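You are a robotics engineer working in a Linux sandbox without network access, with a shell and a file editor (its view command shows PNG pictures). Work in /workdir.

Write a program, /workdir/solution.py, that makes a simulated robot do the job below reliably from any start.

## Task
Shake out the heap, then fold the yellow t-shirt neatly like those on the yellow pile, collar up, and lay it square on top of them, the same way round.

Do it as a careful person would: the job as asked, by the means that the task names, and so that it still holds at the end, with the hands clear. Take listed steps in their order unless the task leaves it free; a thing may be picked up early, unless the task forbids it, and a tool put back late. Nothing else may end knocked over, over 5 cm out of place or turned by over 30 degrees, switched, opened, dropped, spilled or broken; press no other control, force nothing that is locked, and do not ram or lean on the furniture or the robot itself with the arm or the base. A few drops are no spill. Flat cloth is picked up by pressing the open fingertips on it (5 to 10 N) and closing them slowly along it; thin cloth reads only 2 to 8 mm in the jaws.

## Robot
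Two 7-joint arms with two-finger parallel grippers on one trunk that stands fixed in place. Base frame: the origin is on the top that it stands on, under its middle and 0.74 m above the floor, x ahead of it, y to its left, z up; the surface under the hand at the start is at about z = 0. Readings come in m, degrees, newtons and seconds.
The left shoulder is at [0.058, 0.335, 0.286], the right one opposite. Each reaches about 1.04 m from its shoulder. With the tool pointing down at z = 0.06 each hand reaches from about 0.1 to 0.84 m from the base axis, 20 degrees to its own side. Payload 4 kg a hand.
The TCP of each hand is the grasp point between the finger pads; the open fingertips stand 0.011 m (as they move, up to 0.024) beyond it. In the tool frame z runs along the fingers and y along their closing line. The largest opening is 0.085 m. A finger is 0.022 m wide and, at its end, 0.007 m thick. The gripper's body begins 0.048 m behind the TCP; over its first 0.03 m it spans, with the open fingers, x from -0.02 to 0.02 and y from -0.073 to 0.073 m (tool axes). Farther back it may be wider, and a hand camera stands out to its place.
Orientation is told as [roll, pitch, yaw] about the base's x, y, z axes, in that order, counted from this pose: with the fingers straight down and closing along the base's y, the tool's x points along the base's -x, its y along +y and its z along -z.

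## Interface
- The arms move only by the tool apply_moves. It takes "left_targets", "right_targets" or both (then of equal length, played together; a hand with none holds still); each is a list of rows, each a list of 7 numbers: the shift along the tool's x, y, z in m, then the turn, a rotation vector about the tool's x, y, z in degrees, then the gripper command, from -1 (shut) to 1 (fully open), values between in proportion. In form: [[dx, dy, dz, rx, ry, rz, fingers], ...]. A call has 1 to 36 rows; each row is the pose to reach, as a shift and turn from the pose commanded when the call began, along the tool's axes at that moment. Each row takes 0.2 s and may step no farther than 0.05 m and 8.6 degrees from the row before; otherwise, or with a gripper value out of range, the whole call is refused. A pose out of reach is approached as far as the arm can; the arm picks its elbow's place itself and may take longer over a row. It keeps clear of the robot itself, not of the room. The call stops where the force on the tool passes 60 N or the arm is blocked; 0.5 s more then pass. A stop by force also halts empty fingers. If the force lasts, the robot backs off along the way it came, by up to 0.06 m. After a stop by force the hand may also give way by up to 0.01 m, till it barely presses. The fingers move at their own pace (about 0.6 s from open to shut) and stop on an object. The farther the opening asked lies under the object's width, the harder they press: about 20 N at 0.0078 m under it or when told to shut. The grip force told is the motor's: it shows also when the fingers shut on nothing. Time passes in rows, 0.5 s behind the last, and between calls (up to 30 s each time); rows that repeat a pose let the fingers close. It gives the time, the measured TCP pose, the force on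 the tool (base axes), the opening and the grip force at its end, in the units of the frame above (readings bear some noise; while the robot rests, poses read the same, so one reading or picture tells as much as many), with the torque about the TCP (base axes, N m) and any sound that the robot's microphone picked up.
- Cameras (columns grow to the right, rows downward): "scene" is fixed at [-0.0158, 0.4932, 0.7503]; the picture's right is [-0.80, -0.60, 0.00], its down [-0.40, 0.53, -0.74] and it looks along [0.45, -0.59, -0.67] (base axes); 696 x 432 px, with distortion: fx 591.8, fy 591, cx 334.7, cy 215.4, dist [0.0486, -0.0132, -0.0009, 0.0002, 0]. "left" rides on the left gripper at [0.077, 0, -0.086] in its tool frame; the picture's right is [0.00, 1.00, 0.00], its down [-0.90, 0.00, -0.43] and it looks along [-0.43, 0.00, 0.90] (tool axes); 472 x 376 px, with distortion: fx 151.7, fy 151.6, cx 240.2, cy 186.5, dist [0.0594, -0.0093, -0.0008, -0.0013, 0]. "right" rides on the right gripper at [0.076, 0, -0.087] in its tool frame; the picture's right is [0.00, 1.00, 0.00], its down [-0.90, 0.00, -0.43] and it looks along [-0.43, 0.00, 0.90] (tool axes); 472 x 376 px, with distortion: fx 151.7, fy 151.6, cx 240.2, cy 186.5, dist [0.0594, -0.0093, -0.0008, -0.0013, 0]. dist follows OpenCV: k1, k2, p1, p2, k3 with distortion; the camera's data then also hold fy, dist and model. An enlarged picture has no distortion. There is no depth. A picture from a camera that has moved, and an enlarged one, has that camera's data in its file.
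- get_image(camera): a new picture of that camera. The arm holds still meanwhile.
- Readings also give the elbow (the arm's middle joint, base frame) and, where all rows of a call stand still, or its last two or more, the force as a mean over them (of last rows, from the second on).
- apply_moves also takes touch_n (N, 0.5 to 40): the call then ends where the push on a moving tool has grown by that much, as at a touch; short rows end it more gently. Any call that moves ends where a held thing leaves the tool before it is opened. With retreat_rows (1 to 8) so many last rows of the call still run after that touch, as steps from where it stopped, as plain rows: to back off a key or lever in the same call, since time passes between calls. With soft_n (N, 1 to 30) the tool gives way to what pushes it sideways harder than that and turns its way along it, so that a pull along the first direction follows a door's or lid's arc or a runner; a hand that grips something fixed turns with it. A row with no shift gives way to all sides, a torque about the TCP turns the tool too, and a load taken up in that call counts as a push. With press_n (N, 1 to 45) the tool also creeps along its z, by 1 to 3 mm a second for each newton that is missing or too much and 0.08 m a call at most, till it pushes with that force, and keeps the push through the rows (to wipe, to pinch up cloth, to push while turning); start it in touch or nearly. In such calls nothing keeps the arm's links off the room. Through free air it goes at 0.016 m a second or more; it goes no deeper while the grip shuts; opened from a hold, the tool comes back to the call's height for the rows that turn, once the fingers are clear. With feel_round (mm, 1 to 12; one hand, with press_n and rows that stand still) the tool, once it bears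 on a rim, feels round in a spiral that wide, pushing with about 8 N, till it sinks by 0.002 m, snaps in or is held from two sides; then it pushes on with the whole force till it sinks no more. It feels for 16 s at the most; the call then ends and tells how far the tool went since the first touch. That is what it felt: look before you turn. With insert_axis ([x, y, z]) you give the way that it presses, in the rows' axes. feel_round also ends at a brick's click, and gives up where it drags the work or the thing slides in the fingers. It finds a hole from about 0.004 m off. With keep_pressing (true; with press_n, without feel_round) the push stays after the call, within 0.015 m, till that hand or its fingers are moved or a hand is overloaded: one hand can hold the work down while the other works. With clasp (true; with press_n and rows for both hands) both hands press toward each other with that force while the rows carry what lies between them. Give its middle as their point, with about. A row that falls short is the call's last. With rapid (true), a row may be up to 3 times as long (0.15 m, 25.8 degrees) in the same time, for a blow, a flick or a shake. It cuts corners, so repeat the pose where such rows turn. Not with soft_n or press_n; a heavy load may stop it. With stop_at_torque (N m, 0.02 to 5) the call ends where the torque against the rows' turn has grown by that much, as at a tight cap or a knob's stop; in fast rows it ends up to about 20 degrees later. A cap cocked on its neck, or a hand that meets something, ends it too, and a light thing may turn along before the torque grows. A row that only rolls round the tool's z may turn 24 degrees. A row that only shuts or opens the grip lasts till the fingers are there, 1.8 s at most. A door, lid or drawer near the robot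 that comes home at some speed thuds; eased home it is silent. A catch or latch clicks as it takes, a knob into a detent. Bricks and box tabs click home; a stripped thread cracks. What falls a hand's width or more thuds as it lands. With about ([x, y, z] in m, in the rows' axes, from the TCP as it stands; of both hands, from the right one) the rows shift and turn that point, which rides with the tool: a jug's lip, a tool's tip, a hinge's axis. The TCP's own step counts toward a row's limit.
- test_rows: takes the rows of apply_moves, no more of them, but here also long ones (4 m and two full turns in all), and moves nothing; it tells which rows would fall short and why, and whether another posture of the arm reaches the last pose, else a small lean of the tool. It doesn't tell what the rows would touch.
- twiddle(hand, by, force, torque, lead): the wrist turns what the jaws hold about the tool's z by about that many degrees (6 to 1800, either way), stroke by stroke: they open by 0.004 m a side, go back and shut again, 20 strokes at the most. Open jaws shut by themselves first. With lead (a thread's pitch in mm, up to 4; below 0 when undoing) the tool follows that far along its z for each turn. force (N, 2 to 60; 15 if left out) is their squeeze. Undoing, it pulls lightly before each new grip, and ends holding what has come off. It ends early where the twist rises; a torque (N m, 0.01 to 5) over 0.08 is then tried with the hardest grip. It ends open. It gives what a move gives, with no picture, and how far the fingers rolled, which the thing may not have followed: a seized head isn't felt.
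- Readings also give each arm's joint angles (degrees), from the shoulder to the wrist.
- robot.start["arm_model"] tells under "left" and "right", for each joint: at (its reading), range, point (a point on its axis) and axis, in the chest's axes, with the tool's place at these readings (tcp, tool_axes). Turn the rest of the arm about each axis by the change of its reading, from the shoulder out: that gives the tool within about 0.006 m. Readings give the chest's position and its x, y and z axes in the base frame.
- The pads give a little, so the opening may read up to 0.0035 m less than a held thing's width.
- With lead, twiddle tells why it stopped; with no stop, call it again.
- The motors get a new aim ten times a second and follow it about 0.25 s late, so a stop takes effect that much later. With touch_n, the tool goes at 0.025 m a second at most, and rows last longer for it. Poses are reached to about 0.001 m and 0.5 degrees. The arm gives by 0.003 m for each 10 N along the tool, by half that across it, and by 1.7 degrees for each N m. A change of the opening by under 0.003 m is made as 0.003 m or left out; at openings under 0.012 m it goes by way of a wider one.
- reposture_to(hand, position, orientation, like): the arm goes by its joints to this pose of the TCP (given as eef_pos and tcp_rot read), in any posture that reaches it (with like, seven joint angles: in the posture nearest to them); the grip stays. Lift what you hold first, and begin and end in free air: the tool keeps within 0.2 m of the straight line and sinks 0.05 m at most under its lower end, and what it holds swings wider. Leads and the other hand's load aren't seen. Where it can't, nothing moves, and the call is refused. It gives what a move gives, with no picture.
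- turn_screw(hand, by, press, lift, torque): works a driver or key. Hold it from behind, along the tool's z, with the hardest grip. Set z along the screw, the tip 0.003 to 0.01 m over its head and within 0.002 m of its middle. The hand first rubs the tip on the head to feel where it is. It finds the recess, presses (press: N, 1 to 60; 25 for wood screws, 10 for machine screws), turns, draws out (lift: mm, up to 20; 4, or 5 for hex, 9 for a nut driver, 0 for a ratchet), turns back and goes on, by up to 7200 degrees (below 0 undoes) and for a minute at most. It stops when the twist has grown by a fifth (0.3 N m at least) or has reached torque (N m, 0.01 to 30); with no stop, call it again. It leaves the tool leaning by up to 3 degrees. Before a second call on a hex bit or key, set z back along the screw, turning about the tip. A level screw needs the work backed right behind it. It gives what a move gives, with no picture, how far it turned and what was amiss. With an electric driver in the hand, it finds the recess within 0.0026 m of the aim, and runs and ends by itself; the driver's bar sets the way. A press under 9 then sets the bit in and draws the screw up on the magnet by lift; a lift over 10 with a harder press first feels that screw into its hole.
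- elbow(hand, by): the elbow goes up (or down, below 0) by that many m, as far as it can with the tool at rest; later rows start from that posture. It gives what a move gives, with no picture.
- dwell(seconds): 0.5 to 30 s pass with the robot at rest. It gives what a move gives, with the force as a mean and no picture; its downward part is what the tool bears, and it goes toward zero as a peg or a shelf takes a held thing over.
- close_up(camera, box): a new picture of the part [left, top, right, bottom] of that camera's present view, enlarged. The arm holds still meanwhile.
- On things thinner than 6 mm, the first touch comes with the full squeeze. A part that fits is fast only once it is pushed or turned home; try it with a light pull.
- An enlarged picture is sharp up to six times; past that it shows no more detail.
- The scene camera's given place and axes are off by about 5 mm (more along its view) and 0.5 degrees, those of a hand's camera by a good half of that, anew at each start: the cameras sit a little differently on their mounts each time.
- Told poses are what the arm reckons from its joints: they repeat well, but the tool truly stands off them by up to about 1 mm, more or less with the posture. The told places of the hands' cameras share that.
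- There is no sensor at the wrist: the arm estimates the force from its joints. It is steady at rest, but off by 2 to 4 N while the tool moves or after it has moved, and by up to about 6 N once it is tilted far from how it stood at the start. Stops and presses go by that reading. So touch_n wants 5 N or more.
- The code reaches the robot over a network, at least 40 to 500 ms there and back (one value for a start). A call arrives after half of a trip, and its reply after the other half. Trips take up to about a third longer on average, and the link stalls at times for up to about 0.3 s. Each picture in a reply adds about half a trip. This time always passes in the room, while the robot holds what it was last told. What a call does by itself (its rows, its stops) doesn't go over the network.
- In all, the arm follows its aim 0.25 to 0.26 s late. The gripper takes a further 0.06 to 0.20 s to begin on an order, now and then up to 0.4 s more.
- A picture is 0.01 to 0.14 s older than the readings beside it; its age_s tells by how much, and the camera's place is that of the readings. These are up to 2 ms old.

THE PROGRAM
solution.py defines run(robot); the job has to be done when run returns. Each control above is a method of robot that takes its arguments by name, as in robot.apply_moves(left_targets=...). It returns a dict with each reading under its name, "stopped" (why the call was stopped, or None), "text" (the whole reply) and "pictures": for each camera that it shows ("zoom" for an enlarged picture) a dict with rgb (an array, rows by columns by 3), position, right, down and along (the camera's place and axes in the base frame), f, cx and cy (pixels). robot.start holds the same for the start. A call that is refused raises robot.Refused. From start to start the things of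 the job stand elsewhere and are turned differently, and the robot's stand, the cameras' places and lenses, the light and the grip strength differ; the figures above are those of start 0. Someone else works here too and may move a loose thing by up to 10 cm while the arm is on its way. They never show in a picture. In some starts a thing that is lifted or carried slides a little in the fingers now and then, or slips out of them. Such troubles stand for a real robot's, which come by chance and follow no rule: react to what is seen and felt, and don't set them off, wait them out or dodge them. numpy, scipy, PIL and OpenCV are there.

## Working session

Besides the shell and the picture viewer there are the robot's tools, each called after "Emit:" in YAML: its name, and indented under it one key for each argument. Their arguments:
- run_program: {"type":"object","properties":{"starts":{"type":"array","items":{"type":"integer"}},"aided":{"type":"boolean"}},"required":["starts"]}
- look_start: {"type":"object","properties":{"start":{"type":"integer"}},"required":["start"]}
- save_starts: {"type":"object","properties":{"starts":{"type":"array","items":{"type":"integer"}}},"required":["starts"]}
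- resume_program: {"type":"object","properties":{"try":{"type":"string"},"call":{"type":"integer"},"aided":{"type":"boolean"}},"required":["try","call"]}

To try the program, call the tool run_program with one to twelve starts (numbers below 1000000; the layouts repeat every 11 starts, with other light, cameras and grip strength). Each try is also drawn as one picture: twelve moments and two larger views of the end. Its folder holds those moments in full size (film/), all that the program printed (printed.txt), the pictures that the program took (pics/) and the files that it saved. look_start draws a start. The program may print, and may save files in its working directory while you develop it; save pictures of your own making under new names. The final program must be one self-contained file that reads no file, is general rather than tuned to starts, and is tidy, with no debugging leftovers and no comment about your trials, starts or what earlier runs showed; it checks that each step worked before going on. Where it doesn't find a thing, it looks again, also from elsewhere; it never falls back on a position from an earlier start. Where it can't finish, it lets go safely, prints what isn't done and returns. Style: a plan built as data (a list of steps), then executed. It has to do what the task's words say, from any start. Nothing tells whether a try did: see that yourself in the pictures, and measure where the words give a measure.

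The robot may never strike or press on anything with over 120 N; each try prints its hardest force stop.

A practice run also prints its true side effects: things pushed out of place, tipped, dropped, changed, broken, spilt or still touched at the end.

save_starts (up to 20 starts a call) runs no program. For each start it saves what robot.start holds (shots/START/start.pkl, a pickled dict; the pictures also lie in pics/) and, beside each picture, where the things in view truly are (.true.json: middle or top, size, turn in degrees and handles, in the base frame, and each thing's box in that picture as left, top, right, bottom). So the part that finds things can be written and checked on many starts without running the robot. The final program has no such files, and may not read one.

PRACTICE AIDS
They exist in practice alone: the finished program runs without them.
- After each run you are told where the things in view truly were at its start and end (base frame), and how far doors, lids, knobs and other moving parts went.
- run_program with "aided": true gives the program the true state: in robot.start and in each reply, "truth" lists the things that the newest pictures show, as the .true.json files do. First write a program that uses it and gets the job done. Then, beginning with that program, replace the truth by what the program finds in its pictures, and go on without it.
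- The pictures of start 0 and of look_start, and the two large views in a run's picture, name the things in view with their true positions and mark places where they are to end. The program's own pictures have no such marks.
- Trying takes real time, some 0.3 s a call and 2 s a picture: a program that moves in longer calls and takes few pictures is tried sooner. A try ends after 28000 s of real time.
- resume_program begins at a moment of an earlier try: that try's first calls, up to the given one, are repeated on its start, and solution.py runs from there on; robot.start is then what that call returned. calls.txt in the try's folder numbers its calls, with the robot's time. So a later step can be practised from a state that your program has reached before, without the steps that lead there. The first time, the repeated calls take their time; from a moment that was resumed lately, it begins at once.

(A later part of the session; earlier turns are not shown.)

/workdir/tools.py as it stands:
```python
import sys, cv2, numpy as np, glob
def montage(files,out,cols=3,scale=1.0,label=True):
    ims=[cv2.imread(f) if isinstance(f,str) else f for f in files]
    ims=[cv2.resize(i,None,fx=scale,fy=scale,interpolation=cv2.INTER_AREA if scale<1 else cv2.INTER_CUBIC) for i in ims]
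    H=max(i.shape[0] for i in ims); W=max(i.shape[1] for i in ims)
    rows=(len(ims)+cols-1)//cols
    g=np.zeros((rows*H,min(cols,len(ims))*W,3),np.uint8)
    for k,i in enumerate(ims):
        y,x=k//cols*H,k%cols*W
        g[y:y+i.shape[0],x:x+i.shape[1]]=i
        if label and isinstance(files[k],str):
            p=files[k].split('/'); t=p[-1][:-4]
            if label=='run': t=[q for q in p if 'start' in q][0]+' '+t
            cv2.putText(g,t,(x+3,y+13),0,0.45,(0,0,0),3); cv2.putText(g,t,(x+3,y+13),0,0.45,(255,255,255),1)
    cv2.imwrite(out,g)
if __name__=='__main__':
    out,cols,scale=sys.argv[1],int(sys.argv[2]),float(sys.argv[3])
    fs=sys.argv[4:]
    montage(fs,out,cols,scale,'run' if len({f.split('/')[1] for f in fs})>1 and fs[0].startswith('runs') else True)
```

```bash
cd /workdir && cat src/f_haul.py && cat src/h_handle.py
```

```text
# ---------------------------------------------------------------- moving cloth, as data

THINNEST, FIRM = 0.0002, 0.001       # the least openings that tell of cloth, and of a good grip
BOTH_HALVES = 0.0044                 # and of both halves of a folded shirt

# How to take cloth: the way out over its edge (None if any will do), the fingers' opening, their
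# lean toward the cloth, the least thickness to be caught, their height, and their push in N.
Grip = namedtuple("Grip", "outward opening lean thick floor press", defaults=(None, 0.04, 0, FIRM, 0.0, 7))
# A place on the way of the gripped points, with the turn of the cloth since it was taken.
Stop = namedtuple("Stop", "points z turn lean slack", defaults=(0, (0, 0), CARRYING))
# Where and how to take cloth; way(points, hands) gives the stops that take it up and lay it down.
# On the way it may be stretched to a span.
Haul = namedtuple("Haul", "points grip way hands span", defaults=(None, None))
Hold = namedtuple("Hold", "cost hands yaws")

SIDE_GRIPS = vec(-0.177, 0.09)       # along the shirt: at the hem and at the sleeve
SIDE_BITES = vec(0.019, 0.028)       # cloth taken into the fingers there
SIDE_EDGES = vec(HALF_WIDTH, 0.19)   # where it usually ends there
SHOULDER_BITE = 0.024
SHORTFALL = 0.004                    # of the shoulders from the hem
TIP_SPAN = 0.41                      # between the hands when they lay two far tips
TIP_LINE = 0.125                     # where far tips are laid, ahead of the middle of a place


def route_of(stops, hold):
    """The hands' aims at the stops; a hand whose yaw is None turns as suits its arm."""
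    return [{hand: aim(xy, z, natural_yaw(hand, xy) if yaw is None else yaw + stop.turn, stop.slack, lean)
             for hand, yaw, xy, z, lean in zip(hold.hands, hold.yaws, stop.points, stop.z * vec(1, 1),
                                               stop.lean + 0 * stop.points)}
            for stop in stops]


def taking(points, grip):
    """The stop at which the open fingers stand on the cloth, the inner one on its point."""
    if grip.outward is None:
        return Stop(points, grip.floor + 0.007, slack=PLUCKING)
    sine = np.sin(np.radians(grip.lean))
    return Stop(points + grip.outward * grip.opening / 2,
                grip.floor + 0.005 + (grip.opening / 2 + 0.007) * sine,
                lean=-grip.outward * grip.lean, slack=PINCHING)


def best_hold(haul, room):
    """The hands and yaws that do a haul with the least strain."""
    points, grip = haul.points, haul.grip
    holds = [Hold(1e4, None, None)]
    for hands in [haul.hands] if haul.hands else itertools.permutations((0, 1), len(points)):
        if len(hands) == 2 and abs(crossing(*points[list(hands)])) > 115:
            continue
        up, down = haul.way(points, hands)
        stops = [taking(points, grip)] + up[1:] + down
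        hanging = np.concatenate([stop.points for stop in stops])
        brushing = ((excess(0.08 - MAP.sample(room.from_tall, hanging)) / 0.01) ** 2).sum()
        for yaws in grip_yaws(stops, grip, hands):
            route = route_of(stops, Hold(0, hands, yaws))
            aims = [[stage.get(hand) or aside(hand) for hand in (0, 1)] for stage in route]
            path, cost = fit_path(aims, partial(strain, room=room), 0.3)
            cost += (8 * excess(strain(path, room).max() - 2)) ** 2 + grazing(path[0, list(hands)], grip, room)
            holds.append(Hold(cost + brushing, hands, yaws))
    return min(holds, key=lambda hold: hold.cost)


def grazing(poses, grip, room):
    """The cost of open fingertips that may catch the pile as they come down beside it."""
    corners = vec(*itertools.product(SIDES * 0.011, SIDES * (grip.opening / 2 + 0.007)))
    gap = MAP.sample(room.from_pile, poses[:, None, :2] + corners @ tool_axes(poses)[:, :2, :2]).min()
    return (excess(0.007 - gap) / 0.0004) ** 2 * (grip.floor < PILE_TOP)


def grip_yaws(stops, grip, hands):
    """The ways round in which the hands can take a grip without winding up their wrists."""
    if grip.outward is None:
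        return [(None,) * len(hands)]
    points = stops[0].points
    naturals = vec(*([natural_yaw(hand, xy) - stop.turn
                      for hand, xy in zip(hands, stop.points - WRIST * np.sin(np.radians(stop.lean)))]
                     for stop in stops))
    choices = [wrapped(bearing(grip.outward) + 90 * vec(*senses), naturals.mean(0))
               for senses in itertools.product(SIDES, repeat=len(hands))]
    choices = [yaws for yaws in choices if not cameras_meet(points, yaws)]
    twists = [abs(yaws - naturals).max() for yaws in choices]
    return [yaws for yaws, twist in zip(choices, twists) if twist <= max(min(twists) + 15, 165)]


def cameras_meet(points, yaws):
    """Whether two hands near one another have their cameras on the sides that face each other."""
    return (len(points) == 2 and span_of(points) < 0.2
            and (toward(yaws) @ (points[0] - points[1]) * SIDES > 0).all())


def span_of(points):
    return length(points[0] - points[1])


def widened(stops, span):
    """The stops with their two points set a span apart."""
    return [stop._replace(points=stop.points.mean(0) + unit(stop.points - stop.points.mean(0)) * span / 2)
            for stop in stops]


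def uncrossed(points, hands):
    """Two points in the order in which the hands reach them without crossing."""
    return points if abs(crossing(*points[list(hands)])) < 90 else points[::-1]


def swing(start, end, z, hands, lean=vec(0, 0)):
    """Stops that carry two points to two others, turning so that the arms do not cross."""
    middles = vec(start.mean(0), end.mean(0))
    lines = vec(start[0] - start[1], end[0] - end[1])
    crossed = vec(*(crossing(*points[list(hands)]) for points in (start, end)))
    naturals = bearing(lines) - crossed
    turn = crossed[1] - crossed[0] + wrapped(naturals[1] - naturals[0])
    count = int(abs(turn) / 30) + 1
    stops = []
    for part in np.arange(1, count + 1) / count:
        share = vec(1 - part, part)
        half = toward(bearing(lines[0]) + turn * part) * (share @ length(lines)) / 2
        stops.append(Stop(share @ middles + SIDES[:, None] * half, z, turn * part, lean * part))
    return stops


def lifting(points, inward, z):
    """Stops that peel cloth off the table until it hangs, moving a little toward its middle."""
    return [Stop(points + inward * 0.4, z * 0.4), Stop(points + inward * 0.9, z)]


def laying(points, inward, depth, floor, turn, pointing, drag=0.03, leans=(0, 15, 30)):
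    """Stops that lay hanging cloth down, so that it trails inward from the points."""
    return [Stop(points + inward * (depth + drag), floor + depth, turn, pointing * leans[0]),
            Stop(points + inward * depth * 0.35, floor + depth * 0.3, turn, pointing * leans[1]),
            Stop(points, floor + 0.012, turn, pointing * leans[2], LAYING)]


def trailing(point, grip, zone, side, depth):
    """The haul that lifts the shirt by one point and lays it across the zone as a strip."""
    end, inward = zone.at(0.07, vec(side * (depth / 2 - 0.04))), across(toward(zone.angle)) * -side

    def way(points, hands):
        return ([Stop(points, 0.2), Stop(points, depth), Stop(zone.at(0.04, vec(0)), depth)],
                laying(end, inward, depth - 0.08, 0.0, 0, inward))
    return Haul(point[None], grip, way)


def spreading(points, grip, centre, ends, goal, depth, hands, longest, sideways=False):
    """The haul that lifts the shirt by two points and lays it down in a goal.

    ends(hands) gives the points at which the hands are to end if the cloth lets them part so far.
    The fingers end pointing along the cloth, or sideways toward one another.
    """
    def way(start, order):
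        end, z = ends(order), depth + 0.04
        inward = goal.centre - end.mean(0)
        span = np.clip(span_of(start) - 0.01, 0.17, span_of(end) - 0.02)
        up = lifting(start, centre - start.mean(0), z)
        up += swing(up[-1].points, widened([Stop(end + inward, z)], span)[0].points, z, order)
        pointing = unit(end.mean(0) - end if sideways else inward)
        return up, laying(end, unit(inward), depth, 0.0, up[-1].turn, pointing)
    return Haul(points, grip, way, hands, longest)


def by_tips(points, centre, zone, depth=0.32):
    ends = zone.at(TIP_LINE, SIDES * TIP_SPAN / 2)
    return spreading(points, Grip(), centre, partial(uncrossed, ends), zone, depth, None, 0.45)


def by_hem(corners, shirt, goal, hands):
    """The haul that lays a shirt by its side seams at the hem, which keeps both plies even."""
    outward = SIDES[:, None] * across(toward(shirt.angle))
    points, span = corners + toward(shirt.angle) * 0.02 - outward * 0.024, 0.262
    ends = goal.at(0.018 - HALF_LENGTH, SIDES * span / 2)
    return spreading(points, Grip(outward, 0.032), shirt.centre, lambda _: ends, goal, 0.38, hands, span, True)


def turning_over(sleeves, shirt, goal, hands):
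    """The haul that turns a shirt over. The end that is held flops back, so it is not the hem."""
    ends = goal.at(SLEEVE[0] - 0.04, -SIDES * (SLEEVE[1] + 0.02))
    return spreading(sleeves, Grip(), shirt.centre, lambda _: ends, goal, 0.33, hands, 0.43)


def folding(points, grip, crease, floor):
    """The haul that turns a flap over, in an arc about the crease."""
    reach = (points - crease) @ grip.outward
    ends = points - 2 * reach[:, None] * grip.outward

    def way(start, hands):
        stops = []
        for part in np.linspace(0, 1, 7)[1:]:
            gone = (1 - np.cos(np.pi * part)) / 2
            z = (floor + 0.004) * gone + 0.78 * reach * np.sin(np.pi * part)
            stops.append(Stop(start + (ends - start) * gone, z, 0, grip.outward * 36 * part, LAYING))
        return stops[:3], stops[3:]
    return Haul(points, grip, way)


def side_fold(shirt, side, edges=SIDE_EDGES):
    """The haul that folds in one side, by its edges at the hem and at the sleeve."""
    grip = Grip(across(toward(shirt.angle)) * side, 0.034)
    return folding(shirt.at(SIDE_GRIPS, side * (edges - SIDE_BITES)), grip, shirt.at(0, side * FOLD_LINE), 0.008)


def half_fold(strip, grips=SIDES * STRIP_GRIP, shoulders=vec(0.172, 0.172)):
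    """The haul that lays the shoulders just short of the hem."""
    crease = strip.at((shoulders + SHORTFALL - HALF_LENGTH) / 2, grips)
    grip = Grip(toward(strip.angle), 0.034, thick=1.5 * FIRM)
    return folding(strip.at(shoulders - SHOULDER_BITE, grips), grip, crease, 0.014)


def transfer(bundle, pile, hem=0.09, depth=0.16):
    """The haul that takes a folded shirt by its hem and shoulders and lays it on the pile."""
    grip = Grip(toward(bundle.angle), 0.05, 7, BOTH_HALVES + 0.0012)
    back, z = -toward(pile.angle), PILE_TOP + depth + 0.05

    def way(start, hands):
        end = pile.at(*bundle.local(start).T) - back * 0.009
        up = lifting(start, -grip.outward * depth / 2, z)
        up += swing(up[-1].points, end, z, hands, back * 40)
        down = laying(end, back, depth, PILE_TOP + 0.01, up[-1].turn, back, 0.0, (50, 45, 40))
        return up + [down[0]._replace(z=z)], down
    return Haul(bundle.at(hem - 0.058, SIDES * STRIP_GRIP), grip, way)


# ---------------------------------------------------------------- moving cloth, by hand

class Handler(Arms):
    """Looks at cloth, takes it, stretches and shakes it and lets it go."""

    TAUT = 4.5                       # the pull of stretched cloth on both hands together, in N

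    def __init__(self, robot):
        super().__init__(robot)
        self.errors = np.zeros((2, 6))   # of the cameras' mounts
        self.viewer = None               # the hand that took the last close-up
        self.overview = None             # and the whole picture behind it

    def picture(self, hand):
        return self.robot.get_image(camera=HANDS[hand])["pictures"][HANDS[hand]]

    def travel(self, goals, opening=None, clear=0.13):
        """Rises, crosses over and comes down at {hand: aim}. A hand without an aim stands aside."""
        route = [{}, {}, {}, {}]
        for hand, now in enumerate(self.poses()):
            goal = goals.get(hand) or aside(hand)
            up, over = (vec(*pose[:2], max(pose[2], clear), *pose[3:]) for pose in (now, goal.pose))
            aims = (Aim(up, CARRYING), Aim((up + over) / 2, LOOSE),
                    Aim(over, np.maximum(goal.slack, CARRYING)), goal)
            for stage, one in zip(route, aims):
                stage[hand] = one
        self.go(route, opening=opening)

    def viewpoint(self, target, distance):
        """The hand and pose from which a camera looks best at a point on the table."""
        now, choices = self.poses(), []
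        for hand, tilt, turn in itertools.product((0, 1), (0, -12, 12, 24, 36), range(-90, 91, 30)):
            lean = unit(target - SHOULDERS[hand, :2]) * tilt
            pose = vec(0, 0, 0, natural_yaw(hand, target) + turn, *lean)
            axes = tool_axes(pose)
            pose[:3] = raised(target, 0) - axes[2] * (distance - 0.11) - axes[0] * 0.05
            pair = np.array([pose if other == hand else aside(other).pose for other in (0, 1)])
            cost = ((strain(pair, self.room) ** 2).sum() + (tilt / 15) ** 2
                    + abs(pose[3] - now[hand, 3]) / 150)
            choices.append((cost, hand, pose))
        return min(choices, key=lambda choice: choice[0])[1:]

    def close_up(self, hand, target, radius):
        picture = corrected(self.picture(hand), self.errors[hand])
        self.viewer, self.overview = hand, picture
        ring = raised(target + toward(np.arange(0, 360, 30)) * radius, 0.02)
        column, row, _ = project(picture, ring)
        height, width = picture["rgb"].shape[:2]
        box = np.clip((column.min(), row.min(), column.max(), row.max()), 0, (width, height) * 2)
        reply = self.robot.close_up(camera=HANDS[hand], box=box.astype(int).tolist())
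        return corrected(reply["pictures"]["zoom"], self.errors[hand])

    def look(self, target, radius, z, other=None):
        """The outline of the yellow thing about a point; looks again until it is all in view."""
        outline = None
        for _ in range(3):
            hand, pose = self.viewpoint(target, min(0.56, 0.2 + 1.35 * radius))
            self.travel({hand: Aim(pose, VIEWING)})
            if self.untwist():
                self.travel({hand: Aim(pose, VIEWING)})
            outline = find_outline(self.close_up(hand, target, radius), target, z, radius + 0.1, other)
            if outline and outline.whole:
                break
            target, radius = (outline.centre, radius + 0.04) if outline else (target, radius + 0.1)
        if not outline:
            raise Unseen("no yellow cloth is in view")
        return outline

    def look_again(self, target, radius):
        """A second picture of a point, from a little to the side of the last one."""
        poses, hand, steps = self.poses(), self.viewer, np.zeros((2, 2, 6))
        steps[:, hand, :2] = SIDES[:, None] * unit(self.overview["right"][:2]) * 0.08
        moved = (poses + steps)[(strain(poses + steps, self.room) ** 2).sum(-1).argmin()]
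        self.go([{hand: Aim(moved[hand], CARRYING)}])
        return self.close_up(hand, target, radius)

    def openings(self, hands, opening):
        return np.where(np.isin((0, 1), hands), opening, self.opening)

    def check_hold(self, hands, thick=THINNEST):
        if min(self.width(hand) for hand in hands) < thick:
            raise Trouble("a hand has lost its cloth")

    def pinch(self, grip, hands, outward):
        """Presses the open fingers on the cloth and shuts them, the inner one nearly at rest."""
        start, shift = self.poses(), np.zeros((2, 6))
        shift[:, :2] = 0.2 * tool_axes(start)[:, 1, :2] if grip.outward is None else -0.6 * outward
        shift[:, 2] = -np.sin(np.radians(grip.lean))
        shares = [0, 0, 0, 0, 0.2, 0.4, 0.6, 0.8, 1, 1, 1]
        self.play([start + shift * share * grip.opening / 2 for share in shares],
                  [self.openings(hands, grip.opening * (1 - share)) for share in shares],
                  hands, **({"press_n": grip.press} if grip.press else {}))

    def take(self, points, grip, hold):
        """Takes hold of the cloth; a hand that misses it tries farther in. Gives the gripped points."""
        self.travel(route_of([taking(points, grip)], hold)[0], self.openings(hold.hands, grip.opening))
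        start, hands, outward = self.poses(), hold.hands, np.zeros((2, 2))
        if grip.outward is not None:
            outward[list(hands)] = grip.outward
        for tries in (1, 2, 3):
            self.pinch(grip, hands, outward)
            hands = tuple(hand for hand in hands if self.width(hand) < (grip.thick if tries < 3 else FIRM))
            if not hands:
                return self.gripped(hold)
            if tries == 3 or not grip.press:
                raise Trouble("a hand caught no cloth")
            grip = grip._replace(opening=grip.opening + 0.008)
            start[:, :2] -= outward * 0.005
            over = start + vec(0, 0, 0.015, 0, 0, 0)
            self.play([over] * 3 + [start], self.openings(hands, grip.opening), hands)

    def gripped(self, hold):
        return self.poses()[list(hold.hands), :2]

    def carry(self, stops, hold, **options):
        self.check_hold(hold.hands)
        self.go(route_of(stops, hold), **options)

    def stretch(self, longest):
        """Draws the hands apart until the cloth between them is taut. Gives the span to keep."""
        step, line = longest / 25, unit(np.subtract(*self.poses()[:, :3]))
        slack = (self.force(1) - self.force(0)) @ line
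        for _ in range(16):
            poses = self.poses()
            span = length(np.subtract(*poses[:, :3]))
            if span > longest - step / 2 or (self.force(1) - self.force(0)) @ line - slack > self.TAUT:
                break
            poses[:, :3] += SIDES[:, None] * line * step / 2
            self.go([{hand: Aim(pose, LAYING) for hand, pose in enumerate(poses)}], rest=1)
        return span - step / 2

    def shake(self, hands):
        """Jerks the cloth: up and down in one hand, to and fro between two."""
        start, strokes = self.poses(), np.zeros((2, 2, 6))
        strokes[:, hands, 2] = -0.08 if len(hands) == 1 else -0.03
        if len(hands) == 2:
            strokes[..., :2] = 0.07 * SIDES[:, None, None] * across(unit(np.subtract(*start[:, :2])))
        stroke = strokes[(strain(start + strokes, self.room) ** 2).sum(-1).argmin()]
        self.play([start + stroke * share for share in (1, 0, 1, 0, 1, 0, 0)], hands=hands, rapid=True)

    def let_go(self, hands, opening=0.03):
        """Opens with the lower finger at rest, and draws the fingers out along their length."""
        start = self.poses()
        _, closing, forward = np.moveaxis(tool_axes(start), 1, 0)
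        upper = np.c_[closing * np.clip(closing[:, 2:] * 5, -1, 1) * opening / 2, np.zeros((2, 3))]
        self.play([start + upper * share for share in (0.5, 1, 1)], self.openings(hands, opening), hands)
        back = start + upper - np.c_[forward * 0.04, np.zeros((2, 3))]
        self.go([{hand: Aim(back[hand] + vec(0, 0, z, 0, 0, 0), slack) for hand in hands}
                 for z, slack in ((0.004, LAYING), (0.06, CARRYING))], speed=0.6)
```

```bash
cd /workdir && cat e9.py && cat t_bl.py && ls runs | grep -E '^(022|035|036)' | head -40 && ls runs/035_start197 && cat hooks.py dev_main.py
```

```text
import sys; sys.path.insert(0,'/workdir')
import core, hooks, traceback, pickle
from core import *
from hooks import log,R,START
hooks.install(); hooks.LIMIT[0]=52*60
LONG=START%2
core.SHORTFALL=0.022 if LONG else 0.004
# leans, drag, end height, release
VAR={'A':((50,45,40),0.0,0.022,'plain'),'B':((30,15,0),0.012,0.012,'open'),'C':((30,15,0),0.012,0.012,'press'),
     'D':((30,10,-18),0.012,0.016,'open'),'E':((50,45,40),0.012,0.012,'sweep')}
def haul_of(bundle,goal,floor,v,hem):
    leans,drag,height,_=VAR[v]; depth=.16
    grip=Grip(toward(bundle.angle),0.056 if LONG else 0.05,7,BOTH_HALVES+0.0012)
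    back,z=-toward(goal.angle),floor+depth+0.05
    def way(start,hands):
        end=goal.at(*bundle.local(start).T)-back*0.009
        up=lifting(start,-grip.outward*depth/2,z)
        if floor: up+=swing(up[-1].points,end,z,hands,back*leans[0]*.8)
        down=laying(end,back,depth,floor+height-.012,up[-1].turn,back,drag,leans)
        return up+[down[0]._replace(z=z)],down
    return Haul(bundle.at(hem-(0.066 if LONG else 0.058),SIDES*STRIP_GRIP),grip,way)
def cycle(job,goal,floor,v):
    arms=job.arms; hem=steady_extent(job.outline,job.bundle,0,SIDES*STRIP_GRIP)[:,1]
    haul,hold,up,down=job.take([haul_of(job.bundle,goal,floor,v,hem)])
    for stops in (up[:2],up[2:]+down[:1]):
        arms.carry(stops,hold,rest=3); arms.check_hold(hold.hands,BOTH_HALVES)
    job.centre=goal.centre
    arms.carry(down[1:],hold,speed=0.55,rest=1)
    how=VAR[v][3]; hands=hold.hands; out=toward(goal.angle); start=arms.poses()
    if how=='plain': return arms.let_go(hands,0.04)
    if how=='sweep':
        _,closing,_=np.moveaxis(tool_axes(start),1,0)
        upper=np.c_[closing*np.clip(closing[:,2:]*5,-1,1)*0.02,np.zeros((2,3))]
        arms.play([start+upper*s for s in (.5,1,1)]+[start+upper+vec(*(out*d),-.004,0,0,0) for d in (0,.01,.02,.03,.04)],arms.openings(hands,.04),hands)
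    else:
        w=haul.grip.opening; shift=vec(*(0.7*out),0,0,0,0); shift=np.array([shift,shift]); shift[:,2]=abs(tool_axes(start)[:,1,2])
        shares=([0,0,0,0] if how=='press' else [])+[.3,.5,.7,.85,1,1,1]
        arms.play([start+shift*s*w/2 for s in shares],[arms.openings(hands,w*s) for s in shares],hands,**({'press_n':5} if how=='press' else {}))
    now=arms.poses()
    arms.go([{h:Aim(now[h]+vec(0,0,z,0,0,0),s) for h in hands} for z,s in ((.03,LAYING),(.08,CARRYING))],speed=.6)
def note(job,label,place):
    t=job.arms.robot.truth; c=place.local(np.array(t['corners'])[:,:2]); f=np.sort(c[:,0])[:2].mean()
    r=dict(label=label,n=hooks.STATE['n'],fold=f,neck=place.local(np.array(t['neck'])[:2])[0]-f,hem=place.local(np.array(t['own_corners'])[:2,:2])[:,0].mean()-f,corner=np.sort(c[:,0])[2:].mean()-f,top=t['top_z'],place=tuple(place))
    RES.append(r); pickle.dump(RES,open('res.pkl','wb'))
RES=[]
def trials(job):
    order='BCDEA'; k=(START//2)%4; order=order[k:4]+order[:k]+'A'
    note(job,'0',job.bundle); home=job.bundle
    for v in order:
        try:
            goal=job.bundle; cycle(job,goal,0.0,v)
            job.outline=job.look(.17,.012); note(job,v,goal)
            job.bundle=as_folded(job.outline,.02,.05)
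        except Trouble as e:
            print('trial',v,e); job.put_down(); job.outline=job.look(.17,.012); job.bundle=as_folded(job.outline,.02,.05)
        if not job.bundle or abs(wrapped(job.bundle.angle-home.angle))>30: print('lost at',v); return
    job.find_pile_again(); v=order[1]; cycle(job,job.pile,PILE_TOP,v)
    job.arms.look(job.centre,.17,PILE_TOP+.015); note(job,'P'+v,job.pile); job.arms.look_again(job.centre,.17)
i=[s.name for s in core.PLAN].index(FIND)
core.PLAN[i:]=[Step('trials',trials,(),[])]
def run(robot):
    try: core.run(hooks.Spy(robot))
    except Exception as e: hooks.log(traceback.format_exc()); print('CRASH',repr(e)[:80])
import pickle,sys
from core import *
from tools import montage
rows=[];ims=[]
def draw(p,place,z,label):
    g=Grid(place,.12,.0012); im=np.ascontiguousarray(g.view(p,z)[0][::-1,::-1,::-1]); cv2.putText(im,label,(2,14),0,.45,(255,255,255),1); return im
for name,pic,b,pile,t in pickle.load(open('tmp/finals.pkl','rb')):
    d,n=name.split('.'); p,target,radius,z,tb=pickle.load(open(f'runs/{d}/o{int(n)-2:02d}.pkl','rb'))
    o=find_outline(p,target,.012,.27,pile); B=as_folded(o,.02,.05)
    if not B or not tb: continue
    def m(t,P):
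        c=P.local(np.array(t['corners'])[:,:2]); f=np.sort(c[:,0])[:2].mean()
        return P.local(np.array(t['neck'])[:2])[0]-f, P.local(np.array(t['own_corners'])[:2,:2])[:,0].mean()-f, np.sort(c[:,0])[2:].mean()-f, t['top_z']
    u,v=m(tb,B),m(t,pile)
    rows.append((u[2]-u[0],name,u,v,draw(p,B,.015,name[9:]+' %.3f'%(u[2]-u[0])),draw(pic,pile,.06,'')))
for e,name,u,v,a,b in sorted(rows,key=lambda r:r[0]):
    print(name,'expo %.3f'%e,'bundle neck,hem,corner,top',np.round(u,3),'final',np.round(v,3)); ims+=[a,b]
montage(ims,'tmp/m.png',8,1)
022_start122
022_start123
022_start124
022_start125
022_start126
022_start127
022_start128
022_start129
022_start130
022_start131
022_start132
022_start136
035_start197
035_start198
035_start199
035_start200
035_start201
035_start202
035_start203
035_start204
035_start205
035_start206
035_start207
035_start208
036_start209
036_start210
036_start211
036_start212
036_start213
036_start214
036_start215
036_start216
036_start217
036_start218
036_start219
036_start220
calls.txt
film
film.png
pics
printed.txt
solution.py
"""development logging around core"""
import os,re,time,numpy as np,cv2,pickle
import core
START=int((re.findall(r'start(\d+)',os.getcwd()) or [0])[0])
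T0=time.time(); LIMIT=[1e9]
def log(*a):
    with open('log.txt','a') as f: print(*a,file=f)
def R(v,n=3): return np.round(np.asarray(v,float),n).tolist()
class Spy:
    def __init__(s,robot): s.r=robot; s.start=robot.start; s.Refused=robot.Refused; s.n=0; s.truth=None
    def __getattr__(s,name):
        def call(**kw):
            if time.time()-T0>LIMIT[0]: raise SystemError('dev time cap')
            t=time.time()
            try: a=getattr(s.r,name)(**kw); s.n+=1
            except s.Refused as e: log('! refused',name,str(e)[:200]); raise
            if 'left_eef_pos' in a:
                extra=[l for l in a['text'].split('\n') if not re.match(r'(time_s|left_|right_|chest|left joints|right joints|stops so)',l) and l]
                rows=len(kw.get('left_targets') or kw.get('right_targets') or [])
                log(f'  #{s.n}',name[:5],rows,{k:v for k,v in kw.items() if 'targets' not in k} or '',f"t{a['time_s']} ({time.time()-t:.0f}s)",extra or '',*[f"{h[0]} {R(a[h+'_eef_pos'])} F{[round(v) for v in a[h+'_wrist_force']]} w{a[h+'_gripper_width']} J{[round(v) for v in a[h+'_joint angles']]} e{a[h+'_elbow'][2]:.2f} |".replace(', ',',') for h in core.HANDS])
            for t in a.get('truth',[]):
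                if t['name']=='yellow t-shirt' and name=='close_up': s.truth=t; log(f'  #{s.n} truth',t['own_corners'],t['neck'],t['lies_open'],t['top_z'])
            return a
        return call
import functools
from core import *
STATE={'n':0,'outline':None,'marks':[],'label':''}
def draw():
    o=STATE['outline']
    if o is None: return
    g=o.grid; rgb,_=g.view(o.picture,STATE.get('z',0.005)); im=rgb[...,::-1].copy()
    px=lambda xy:tuple(int(round(v)) for v in g.index(np.asarray(xy)[:2])[::-1])
    for xy,col in STATE['marks']: cv2.circle(im,px(xy),3,col,1)
    c=np.round(g.index(o.centre)).astype(int); h=min(150,int(g.half/g.cell)); im=cv2.copyMakeBorder(im,h,h,h,h,0)[c[0]:c[0]+2*h,c[1]:c[1]+2*h]
    im=cv2.resize(np.ascontiguousarray(im[::-1,::-1]),(300,300),interpolation=cv2.INTER_CUBIC)
    t=f"{START}.{STATE['n']} {STATE['label']}"; cv2.putText(im,t,(2,14),0,0.5,(0,0,0),3); cv2.putText(im,t,(2,14),0,0.5,(255,255,255),1)
    cv2.imwrite(f"v{STATE['n']:02d}.png",im)
def fmt(v):
    if isinstance(v,Place): return f'P({R(v.centre)},{v.angle:.0f})'
    if isinstance(v,Haul): return 'Haul'+str(v.hands)+'->'+str(R(v.way(v.points,v.hands or (0,1)[:len(v.points)])[1][-1].points,2))
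    if isinstance(v,np.ndarray): return str(R(v))
    if isinstance(v,(tuple,list)): return '('+','.join(map(fmt,v))+')'
    if isinstance(v,float): return f'{v:.4f}'
    if isinstance(v,Outline): return f'O({R(v.centre)},{v.area:.4f},{v.whole})'
    return str(v)[:40]
def trace(owner,name,before=None,after=None,quiet=False):
    f=getattr(owner,name)
    @functools.wraps(f)
    def g(*a,**k):
        if before: before(*a,**k)
        if not quiet and isinstance(owner,type): log('>',name,*[fmt(v) for v in a[1:]],k or '')
        try: r=f(*a,**k)
        except Exception as e:
            if not getattr(e,'told',0): log('!',name,repr(e)); e.told=1; STATE['label']+=' !'+str(e)[:14]; draw()
            raise
        if after: after(r,*a,**k)
        if not quiet and r is not None: log('<',name,fmt(r))
        return r
    setattr(owner,name,g)
NAMES=np.repeat('far near bend+ bend- twist tw cross apartL apartR lean axis'.split(),[2,2,2,2,2,2,1,20,20,2,2]).tolist()+[f'{n}{h}{i}' for h in 'LR' for n,c in (('trunk',16),('floor',14),('clutter',16),('tall',16),('wall',16)) for i in range(c)]
def install():
    def looked(o,arms,target,radius,z,*a,**k):
        STATE.update(n=STATE['n']+1,outline=o,marks=[],label='',z=z); t=getattr(arms.robot,'truth',None)
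        if t: STATE['marks']=[(p,(0,0,255)) for p in t['own_corners'][:2]]+[(p,(0,200,0)) for p in t['own_corners'][2:]]+[(t['neck'],(255,255,255))]
        draw(); pickle.dump((o.picture,target,radius,z,t),open(f"o{STATE['n']:02d}.pkl",'wb'))
    def taking(arms,points,grip,hold):
        STATE['marks']+=[(p,(255,0,0)) for p in points]
        STATE['label']+=' '+('one' if len(points)==1 else 'tips' if grip.outward is None else 'edge')+f'{hold.cost:.0f}'; draw()
    fit=core.fit_path
    def fit2(aims,straining,stiffness=1.0):
        path,c=fit(aims,straining,stiffness)
        if stiffness==1.0:
            fine=finer(path,3); s=strain(fine,straining.keywords['room']); k,i=np.unravel_index(s.argmax(),s.shape)
            if s.max()>2: log('  strain',round(s.max(),1),NAMES[i],i,'at',round(k/3,1),'of',len(path),R(fine[k],3))
        return path,c
    core.fit_path=fit2
    def ran(steps,arms,path):
        if steps<len(path)-1:
            el,ang=arms.joints.along(arms.angles(),path); s=strain(path,arms.room,el)[steps+1]; i=s.argmax()
            log('  drift',steps,'of',len(path)-1,round(s.max(),1),NAMES[i],i,R(ang[steps+1],0))
    trace(Handler,'look',after=looked); trace(Handler,'take',before=taking); trace(Handler,'stretch'); trace(Arms,'clear_run',after=ran,quiet=True)
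    trace(Outline,'rectangle')
    def part(r,arms,step,b):
        if r is None or not np.allclose(r,step[1]): log('  SAFE part',None if r is None else R(r,2))
    trace(Arms,'safe_part',after=part,quiet=True)
    for n in ('check_hold',): trace(Handler,n,quiet=True)
    for n in ('follow','go','play'): trace(Arms,n,quiet=True)
    trace(Job,'put_down'); trace(Job,'take',quiet=True)
    for n in ('find_hem','face_of','as_folded','open_shirt','lies_flat','neckline_contrast','folded_to','faults_on_pile','crease_contrast','sleeve_area'): trace(core,n)
    trace(Layout,'hem_lay'); trace(Layout,'turn'); trace(Layout,'finishing',quiet=True)
    def surveyed(r,job): pickle.dump((job.arms.room,job.pile,job.centre,job.layout),open('room.pkl','wb')); log('zone',fmt(job.layout.zone))
    trace(Job,'survey',after=surveyed,quiet=True)
    for i,st in enumerate(core.PLAN):
        def act(job,*a,st=st):
            log('== STEP',st.name,'t',job.arms.reading['time_s'])
            try: getattr(job,st.action.__name__)(*a)
            except Exception as e: log('!! STEP',st.name,repr(e)); print('!!',st.name[:12],str(e)[:60]); raise
        core.PLAN[i]=st._replace(action=act)
import sys; sys.path.insert(0,'/workdir')
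import core, hooks, traceback
hooks.install(); hooks.LIMIT[0]=75*60
def run(robot):
    try: core.run(hooks.Spy(robot))
    except Exception as e: hooks.log(traceback.format_exc()); print('CRASH',repr(e)[:80])
```

```bash
cd /workdir && cat src/e_cloth.py && cat src/g_layout.py
```

```text
# ---------------------------------------------------------------- the shirts

PILE_SIZE = vec(0.2, 0.18)           # a folded shirt: collar to fold, side to side
PILE_TOP = 0.04
NECKLINE = 0.025                     # least contrast of a front neckline
STITCHING = 0.045                    # of a hem's stitches
CREASE = 0.16                        # and of a crease
HALF_LENGTH, HALF_WIDTH = 0.195, 0.146
SLEEVE = vec(0.11, 0.17)             # the middle of a sleeve, from the middle of the shirt
SHIRT_AREA = 0.11
FOLD_LINE = 0.085                    # the side folds, from the middle of the shirt
STRIP_GRIP = 0.07                    # the two grips on the folded strip, from its middle


class Outline:
    """A yellow thing in a picture, seen from above."""

    def __init__(self, picture, grid, mask, shown):
        self.picture, self.grid, self.mask = picture, grid, mask
        self.points = grid.xy[mask]
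        self.centre = self.points.mean(0)
        self.area = len(self.points) * grid.cell ** 2
        rim = morph(mask, cv2.MORPH_DILATE, 2)
        self.whole = shown[rim].all() and not (rim[[0, -1]].any() or rim[:, [0, -1]].any())
        self.edge = grid.xy[mask & ~ndimage.binary_erosion(mask)]

    def covers(self, xy):
        return self.grid.sample(self.mask.view(np.uint8), xy)

    def farthest(self, score):
        """The point of the edge that scores most."""
        return self.edge[np.argmax(score)]

    def inside(self, tip):
        """The spot at which to pinch a tip."""
        return self.points[length(self.points - tip) < 0.03].mean(0)

    def corners(self):
        """The sharp tips of the outline."""
        kernel = disc(15).astype(np.float32)
        share = cv2.filter2D(self.mask.astype(np.float32), -1, kernel / kernel.sum())
        share = self.grid.sample(share, self.edge)
        found = []
        for k in np.argsort(share):
            if share[k] < 0.42 and all(length(self.edge[k] - tip) > 0.04 for tip in found):
                found.append(self.edge[k])
        return found

    def rectangle(self):
        """The place and size of the smallest rectangle around it."""
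        centre, size, angle = cv2.minAreaRect(self.edge.astype(np.float32))
        return Place(vec(*centre), angle), vec(*size) + self.grid.cell

    def squareness(self):
        return self.area / self.rectangle()[1].prod()


def find_outline(picture, centre, z, half, other=None):
    """The outline of the yellow thing about a point, leaving out a folded other; None if there is none."""
    grid = Grid(Place(centre, 0.0), half, 0.002)
    rgb, shown = grid.view(picture, z)
    yellow = is_yellow(rgb) & shown
    if other:
        eye = picture["position"]
        for level in (0.0, PILE_TOP):
            xy = eye[:2] + (grid.xy - eye[:2]) * (eye[2] - level) / (eye[2] - z)
            yellow &= (abs(other.local(xy)) > PILE_SIZE / 2 + 0.008).any(-1)
    found = pieces(morph(yellow, cv2.MORPH_OPEN, 2), 1500)
    if not found:
        return None
    nearness = np.exp(-(length(grid.xy - centre) / 0.15) ** 2)
    mask = max(found, key=lambda piece: nearness[piece].sum())
    return Outline(picture, grid, ndimage.binary_fill_holes(mask), shown)


def neckline_contrast(picture, collar, z):
    """How dark a line runs where a front neckline would, below a place at the collar's tips."""
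    sweep, size = np.meshgrid(np.linspace(-65, 65, 41), np.linspace(0.04, 0.095, 45))
    light, best = blur(brightness(picture), 0.8), 0.0
    for ahead, left, wide in itertools.product((-0.01, 0, 0.01), np.linspace(-0.012, 0.012, 7),
                                               (0.72, 0.8, 0.9)):
        curve = toward(sweep) * size[..., None]
        xy = collar.at(ahead - curve[..., 0], left + wide * curve[..., 1])
        column, row, _ = project(picture, raised(xy, z))
        rings = cv2.remap(light, column, row, cv2.INTER_LINEAR)
        rings = ndimage.gaussian_filter1d(rings, 4, axis=0) - rings
        best = max(best, np.median(rings, 1)[5:-5].max())
    return best


def as_folded(outline, z, tolerance):
    """The place of a neatly folded shirt with its collar ahead, or None if the outline is no such thing."""
    place, size = outline.rectangle()
    ways = [Place(place.centre, wrapped(place.angle + 90 * k)) for k in range(4)]
    contrast = [neckline_contrast(outline.picture, Place(way.at(size[k % 2] / 2), way.angle), z)
                for k, way in enumerate(ways)]
    best = np.argmax(contrast)
    neat = (outline.whole and contrast[best] > NECKLINE and outline.squareness() > 0.82
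            and abs(np.roll(size, best) - PILE_SIZE).max() < tolerance)
    return ways[best] if neat else None


def heights(grid, pictures):
    """How high the cloth lies in each cell, from two pictures taken side by side."""
    details = [blur(light, 0.7) - blur(light, 3) for light in map(brightness, pictures)]
    levels, likeness = np.arange(0, 0.12, 0.002), []
    for z in levels:
        a, b = (grid.view(picture, z, detail)[0] for picture, detail in zip(pictures, details))
        likeness.append(blur(a * b, 3) / np.sqrt(blur(a * a, 3) * blur(b * b, 3) + 1e-12))
    return levels[ndimage.gaussian_filter(likeness, (0.7, 2, 2)).argmax(0)]


def crease_contrast(picture, shirt, z):
    """How dark the darkest crease runs across the chest of a folded shirt."""
    best = 0.0
    for angle in range(0, 180, 15):
        grid = Grid(Place(shirt.centre, angle), 0.11, 0.001)
        light = ndimage.gaussian_filter(grid.view(picture, z, brightness(picture))[0], (1.5, 8))
        dark = np.minimum(np.roll(light, 7, 0), np.roll(light, -7, 0)) - light
        chest = (abs(shirt.local(grid.xy) + (0.025, 0)) < (0.04, 0.055)).all(-1)
        best = max(best, dark[chest].max())
    return best


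def faults_on_pile(outline, second_picture, pile):
    """What is amiss with a shirt that was laid on the pile."""
    top, grid = as_folded(outline, PILE_TOP + 0.02, 0.03), Grid(pile, 0.11, 0.001)
    inset = (PILE_SIZE / 2 - abs(pile.local(grid.xy))).min(-1)
    thickness = heights(grid, (outline.picture, second_picture))[inset > 0.028] - PILE_TOP
    faults = {"askew": not top or abs(wrapped(top.angle - pile.angle)) > 8,
              "overhanging": (abs(pile.local(outline.edge)) - PILE_SIZE / 2).max() > 0.018,
              "too small": (thickness < 0.004).mean() > 0.05,
              "lumpy": np.quantile(thickness, 0.98) > 0.045,
              "creased": crease_contrast(outline.picture, pile, PILE_TOP + 0.025) > CREASE}
    return [name for name, found in faults.items() if found]


def patch(place, ahead, left):
    """Points that fill a rectangle, given by its ranges in a place's frame."""
    return place.at(*np.meshgrid(np.linspace(*ahead, 15), np.linspace(*left, 15)))


def has_moved(pile, picture, outline):
    """Whether a picture shows yellow beside the pile's place that is no part of the shirt's outline."""
    stray = find_outline(picture, pile.centre, 0.02, 0.2, pile)
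    return bool(stray) and outline.covers(stray.points).mean() < 0.3


def stitching(outline, hem, half):
    """How dark a line runs all along an edge, a finger's breadth inside it."""
    stations = np.linspace(0.02 - half, half - 0.02, 48)
    edge = np.polyval(np.polyfit(stations, extent(outline, hem, 0, stations)[:, 0], 3), stations)
    xy = hem.at(edge + np.linspace(0.002, 0.022, 21)[:, None], stations)
    column, row, _ = project(outline.picture, raised(xy, 0.004))
    light = cv2.remap(brightness(outline.picture), column, row, cv2.INTER_LINEAR)
    light = ndimage.gaussian_filter1d(light.reshape(21, 8, 6).mean(-1), 0.8, axis=0)
    dark = np.minimum(light[:-8], light[8:]) - light[4:-4]
    return np.sort(dark.max(0))[1] * (abs(edge).max() < 0.025)


def find_hem(outline):
    """The place of a shirt whose hem lies open in the outline, or None."""
    best, found = 0.16, None
    for a, b in itertools.permutations(outline.corners(), 2):
        half = length(a - b) / 2
        if not 0.11 < half < 0.16:
            continue
        hem = Place((a + b) / 2, bearing(a - b) - 90)
        wrong = (2 * (1 - outline.covers(patch(hem, (0.015, 0.15), (0.012 - half, half - 0.012))).mean())
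                 + outline.covers(patch(hem, (-0.045, -0.018), (-half, half))).mean()
                 + sum(outline.covers(patch(hem, (0, 0.12), (side * 0.165, side * 0.19))).mean()
                       for side in (1, -1)) / 2
                 + abs(half - HALF_WIDTH) * 3)
        if wrong < 1 and stitching(outline, hem, half) > STITCHING:
            wrong /= 6
        if wrong < best:
            best, found = wrong, Place(hem.at(HALF_LENGTH), hem.angle)
    return found


def extent(outline, place, axis, stations):
    """Where the cloth begins and ends along an axis of a place, at stations on the other axis."""
    points = place.local(outline.points)
    rows = [points[abs(points[:, 1 - axis] - station) < 0.004, axis] for station in stations]
    return np.array([(row.min(), row.max()) if len(row) else (0, 0) for row in rows])


def centred(outline, place, stations):
    """A shirt's place, set true by its sides at stations along it, and by its hem."""
    slope, offset = theilslopes(extent(outline, place, 1, stations).mean(1), stations)[:2]
    place = Place(place.at(0, offset), place.angle + np.degrees(np.arctan(slope)))
    hem = np.median(extent(outline, place, 0, np.linspace(-0.04, 0.04, 7))[:, 0])
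    return Place(place.at(hem + HALF_LENGTH), place.angle)


def through_collar(outline, place):
    """A shirt's place, turned toward the point about which its shoulders mirror one another."""
    stations, shifts = np.arange(-0.13, 0.131, 0.002), np.arange(-0.025, 0.026, 0.001)[:, None]
    tops, out = extent(outline, place, 0, stations)[:, 1], np.arange(0.02, 0.1, 0.004)
    uneven = np.interp(shifts + out, stations, tops) - np.interp(shifts - out, stations, tops)
    uneven -= np.outer(uneven @ out / (out @ out), out)
    foot = place.at(-0.12)
    angle = bearing(place.at(HALF_LENGTH, shifts[abs(uneven).sum(1).argmin(), 0]) - foot)
    return Place(foot + toward(angle) * 0.12, angle)


def steady_extent(outline, place, axis, stations):
    """The extent of the cloth, unswayed by small nicks in its edge."""
    return np.median([extent(outline, place, axis, stations + off) for off in (-0.006, 0, 0.006)], 0)


def open_shirt(outline, hem):
    """The place of a shirt whose whole body lies open beyond a hem, or None."""
    place = centred(outline, hem, np.linspace(-0.17, -0.06, 9))
    body = outline.covers(patch(place, (-0.18, 0.135), (-0.125, 0.125))).mean()
    if body < 0.97 or abs(place.local(outline.points)[:, 0].max() - HALF_LENGTH) > 0.03:
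        return None
    return through_collar(outline, place)


def face_of(outline, shirt):
    """0 for an open shirt that lies face down, 1 for one that lies face up."""
    points = shirt.local(outline.points)
    collar = Place(shirt.at(points[abs(points[:, 1]) < 0.07, 0].max()), shirt.angle)
    return int(neckline_contrast(outline.picture, collar, 0.004) > NECKLINE)


def lies_flat(outline, shirt):
    """Whether the body of an open shirt lies at its full length and breadth."""
    body = outline.covers(patch(shirt, (-0.18, 0.135), (-0.125, 0.125))).mean()
    return body > 0.985 and abs(shirt.local(outline.points)[:, 0].max() - HALF_LENGTH) < 0.02


def sleeve_area(outline, shirt):
    """How much of the lesser sleeve shows beside the body of an open shirt."""
    ahead, left = shirt.local(outline.points).T
    cells = ((left * SIDES[:, None] > HALF_WIDTH + 0.004) & (ahead > -0.01)).sum(1)
    return cells.min() * outline.grid.cell ** 2


def hem_corners(outline, place):
    """Where the side seams meet the hem, or the turned-in corners just above it."""
    hem = extent(outline, place, 0, SIDES * (HALF_WIDTH - 0.03))[:, 0]
    corners = []
    for start, side in zip(hem, SIDES):
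        stations = start + np.arange(0, 0.04, 0.005)
        reach = (extent(outline, place, 1, stations + 0.02) * side).max(1)
        first = np.argmax(reach > reach.max() - 0.012)
        corners.append(place.at(stations[first], side * reach[first]))
    return vec(*corners)


def sleeve_tips(outline, shirt):
    """The outermost spots of an open shirt's sleeves."""
    ahead, left = shirt.local(outline.edge).T
    return vec(*(outline.inside(outline.farthest(side * left + 0.4 * ahead)) for side in SIDES))


def folded_to(outline, place, side):
    """Whether a shirt lies smooth and straight, with one side folded in."""
    stations = np.linspace(-0.175, 0.15, 27)
    edge = extent(outline, place, 1, stations)[:, int(side > 0)] * side
    ends = np.median(extent(outline, place, 0, np.linspace(-0.06, 0.06, 7)), 0)
    return abs(edge - FOLD_LINE).max() < 0.02 and abs(ends - (-HALF_LENGTH, 0.18)).max() < 0.025


def next_tips(outline, left_at):
    """Two tips by which to lift a shirt that was last laid down by one or two of its tips."""
    farthest = outline.farthest
    if len(left_at) == 1:
        far = farthest(length(outline.edge - left_at[0]))
        return far, farthest(length(outline.edge - far))
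    line = Place(left_at.mean(0), bearing(left_at[0] - left_at[1]))
    along, depth = line.local(outline.edge).T
    depth = depth * np.sign(line.local(outline.centre)[1])
    corners = [farthest(depth + side * 0.55 * along) for side in (1, -1)]
    depths = abs(line.local(vec(*corners))[:, 1])
    if length(corners[0] - corners[1]) > 0.17 and depths.min() > 0.24:
        return corners
    far = farthest(depth)
    return far, farthest(length(outline.edge - far) - 2 * excess(depth - 0.05))


# ---------------------------------------------------------------- where to work

ORDERS = (0, 1), (1, 0)              # the hands that take a shirt's left and right side


class Layout:
    """Chooses where and which way round the shirt is to lie."""

    EXTRA_LAY = 12                   # the cost of taking it up once more
    SLEEVE_OUT = 0.002               # the area that should show of each sleeve
    # Points on one half of a shirt's rim, and within it.
    RIM = vec((-0.195, 0.05), (-0.195, 0.1), (-0.195, 0.146), (-0.14, 0.146), (-0.08, 0.146),
              (-0.02, 0.146), (0.025, 0.19), (0.1, 0.225), (0.135, 0.17), (0.16, 0.12),
              (0.195, 0.05), (-0.1, 0.04), (0.05, 0.04))
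    # Where the two hands pass while they open it, and while they lay it by the hem and fold it.
    OPENING = [((ahead, left), (ahead, -left))
               for ahead, left in ((-0.2, 0.22), (-0.08, 0.205), (0.02, 0.205), (0.125, 0.205), (-0.18, 0.13))]
    FOLDING = ([((ahead, left), (ahead, -left))
                for ahead, left in ((-0.18, 0.13), (0.22, 0.13), (-0.18, 0.072), (0.16, 0.072))]
               + [((-0.18, side * hem), (0.07, side * cuff))
                  for side in SIDES for hem, cuff in ((0.13, 0.205), (0.05, 0))])

    def __init__(self, room, pile):
        self.room, self.pile = room, pile
        self.zone = min(self.candidates(self.OPENING, 8), key=self.opening)
        self.places = self.candidates(self.FOLDING, 18)
        extra = np.concatenate([self.cramping(place) for place in self.places]) + self.EXTRA_LAY
        # By order of the hands and place: the costs of holding its hem and its sleeves.
        self.hems = np.array([self.hem_holds(place) for place in self.places]).T
        self.sleeves = np.array([self.sleeve_holds(place) for place in self.places]).T
        # By face (down, up) and place: what is still to pay if it lies flat, and if it does not yet.
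        self.flat = vec([self.finishing(place) for place in self.places], [1e4] * len(self.places))
        self.loose = np.full_like(self.flat, 1e4)
        for face in (0, 0, 0, 1, 1, 1):
            relaid = self.hems + (self.hems + self.flat[face]).min(1, keepdims=True)
            self.loose[face] = relaid.min(0) + extra
            self.flat[face] = np.minimum(self.flat[face], self.loose[face])
            turned = self.sleeves + (self.sleeves[::-1] + self.loose[0]).min(1, keepdims=True)
            self.flat[1] = np.minimum(self.flat[1], turned.min(0) + extra)

    def candidates(self, passes, count):
        """The places that look best by a rough reckoning, at most one for each direction."""
        ticks = np.arange(0.2, 0.66, 0.01), np.arange(-0.4, 0.41, 0.01)
        centres = np.stack(np.meshgrid(*ticks), -1).reshape(-1, 2)
        ranked = []
        for angle in range(0, 360, 15):
            effort = self.cramping(Place(centres, angle)) + self.reaching(Place(centres, angle), passes)
            ranked.append((effort.min(), Place(centres[effort.argmin()], angle)))
        ranked.sort(key=lambda entry: entry[0])
        return [place for effort, place in ranked[:count] if effort < 3 * ranked[0][0] + 60]

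    def cramping(self, place):
        """The cost of a shirt's nearness to other things, above all to the pile."""
        cost = 0
        for (ahead, left), side in itertools.product(self.RIM, SIDES):
            xy = np.atleast_2d(place.at(ahead, side * left))
            cost = cost + ((excess(0.025 - MAP.sample(self.room.from_clutter, xy)) / 0.014) ** 2
                           + (excess(0.035 - MAP.sample(self.room.from_pile, xy)) / 0.012) ** 2)
        return cost

    def reaching(self, place, passes):
        """A rough cost of the hands' passing pairs of points in a place."""
        def one(hand, xy):
            reach = length(xy - SHOULDERS[hand, :2])
            tall = np.minimum(MAP.sample(self.room.from_tall, xy),
                              MAP.sample(self.room.from_walls, xy) + 0.03)
            return ((excess(reach - 0.62) / 0.06) ** 2 + (excess(0.32 - reach) / 0.05) ** 2
                    + (excess(0.15 - tall) / 0.04) ** 2 + (excess(0.1 - tall) / 0.01) ** 2
                    + (excess(0.13 - trunk_distance(raised(xy, 0.08))) / 0.025) ** 2)

        def both(left, right):
            return one(0, left) + one(1, right) + (excess(abs(crossing(left, right)) - 60) / 20) ** 2

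        pairs = [[np.atleast_2d(place.at(*point)) for point in pair] for pair in passes]
        return sum(np.minimum(both(a, b), both(b, a)) for a, b in pairs)

    def opening(self, zone):
        """The cost of working a shirt open in a zone."""
        tips = by_tips(zone.at(TIP_LINE, SIDES * TIP_SPAN / 2), zone.centre, zone)
        return (1.5 * (self.cramping(zone) + self.reaching(zone, self.OPENING)).item()
                + best_hold(tips, self.room).cost + min(self.hem_holds(zone)) / 2
                + (zone.centre[1] / 0.08) ** 2)

    def hem_holds(self, shirt):
        """The costs of laying a shirt by its hem, in either order of the hands."""
        corners = shirt.at(-HALF_LENGTH, SIDES * HALF_WIDTH)
        return [best_hold(by_hem(corners, shirt, shirt, hands), self.room).cost for hands in ORDERS]

    def sleeve_holds(self, shirt):
        """The costs of turning a shirt over where it lies, in either order of the hands."""
        sleeves, goal = shirt.at(SLEEVE[0], SIDES * SLEEVE[1]), Place(shirt.centre, shirt.angle + 180)
        return [best_hold(turning_over(sleeves, shirt, goal, hands), self.room).cost for hands in ORDERS]

    def finishing(self, shirt):
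        """The cost of folding a shirt that lies face down, and of taking it to the pile."""
        hauls = [side_fold(shirt, side) for side in SIDES]
        hauls += [half_fold(shirt), transfer(Place(shirt.at(-0.105), shirt.angle + 180), self.pile)]
        return self.cramping(shirt).item() + sum(best_hold(haul, self.room).cost for haul in hauls)

    def folding_now(self, outline, shirt):
        """The cost of folding a shirt as it lies; a sleeve that is tucked under would make a lump."""
        return self.finishing(shirt) + (excess(self.SLEEVE_OUT - sleeve_area(outline, shirt)) / 6e-5) ** 2

    def best_lay(self, lay, holds, rest):
        """The cost and the haul of the best of the lays toward the likeliest places."""
        hauls = [(lay(self.places[index], hands), rest[index]) for order, hands in enumerate(ORDERS)
                 for index in (holds[order] + rest).argsort()[:4]]
        return min(((best_hold(haul, self.room).cost + later, haul) for haul, later in hauls),
                   key=lambda choice: choice[0])

    def hem_lay(self, outline, hem, face):
        """The best lay by the hem; the face is None while it is unknown."""
        rest = self.flat.mean(0) if face is None else self.flat[face]
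        return self.best_lay(partial(by_hem, hem_corners(outline, hem), hem), self.hems, rest)

    def turn(self, outline, shirt):
        """The best way to turn over a shirt that lies open and face up."""
        lay = partial(turning_over, sleeve_tips(outline, shirt), shirt)
        return self.best_lay(lay, self.sleeves[::-1], self.loose[0])
```

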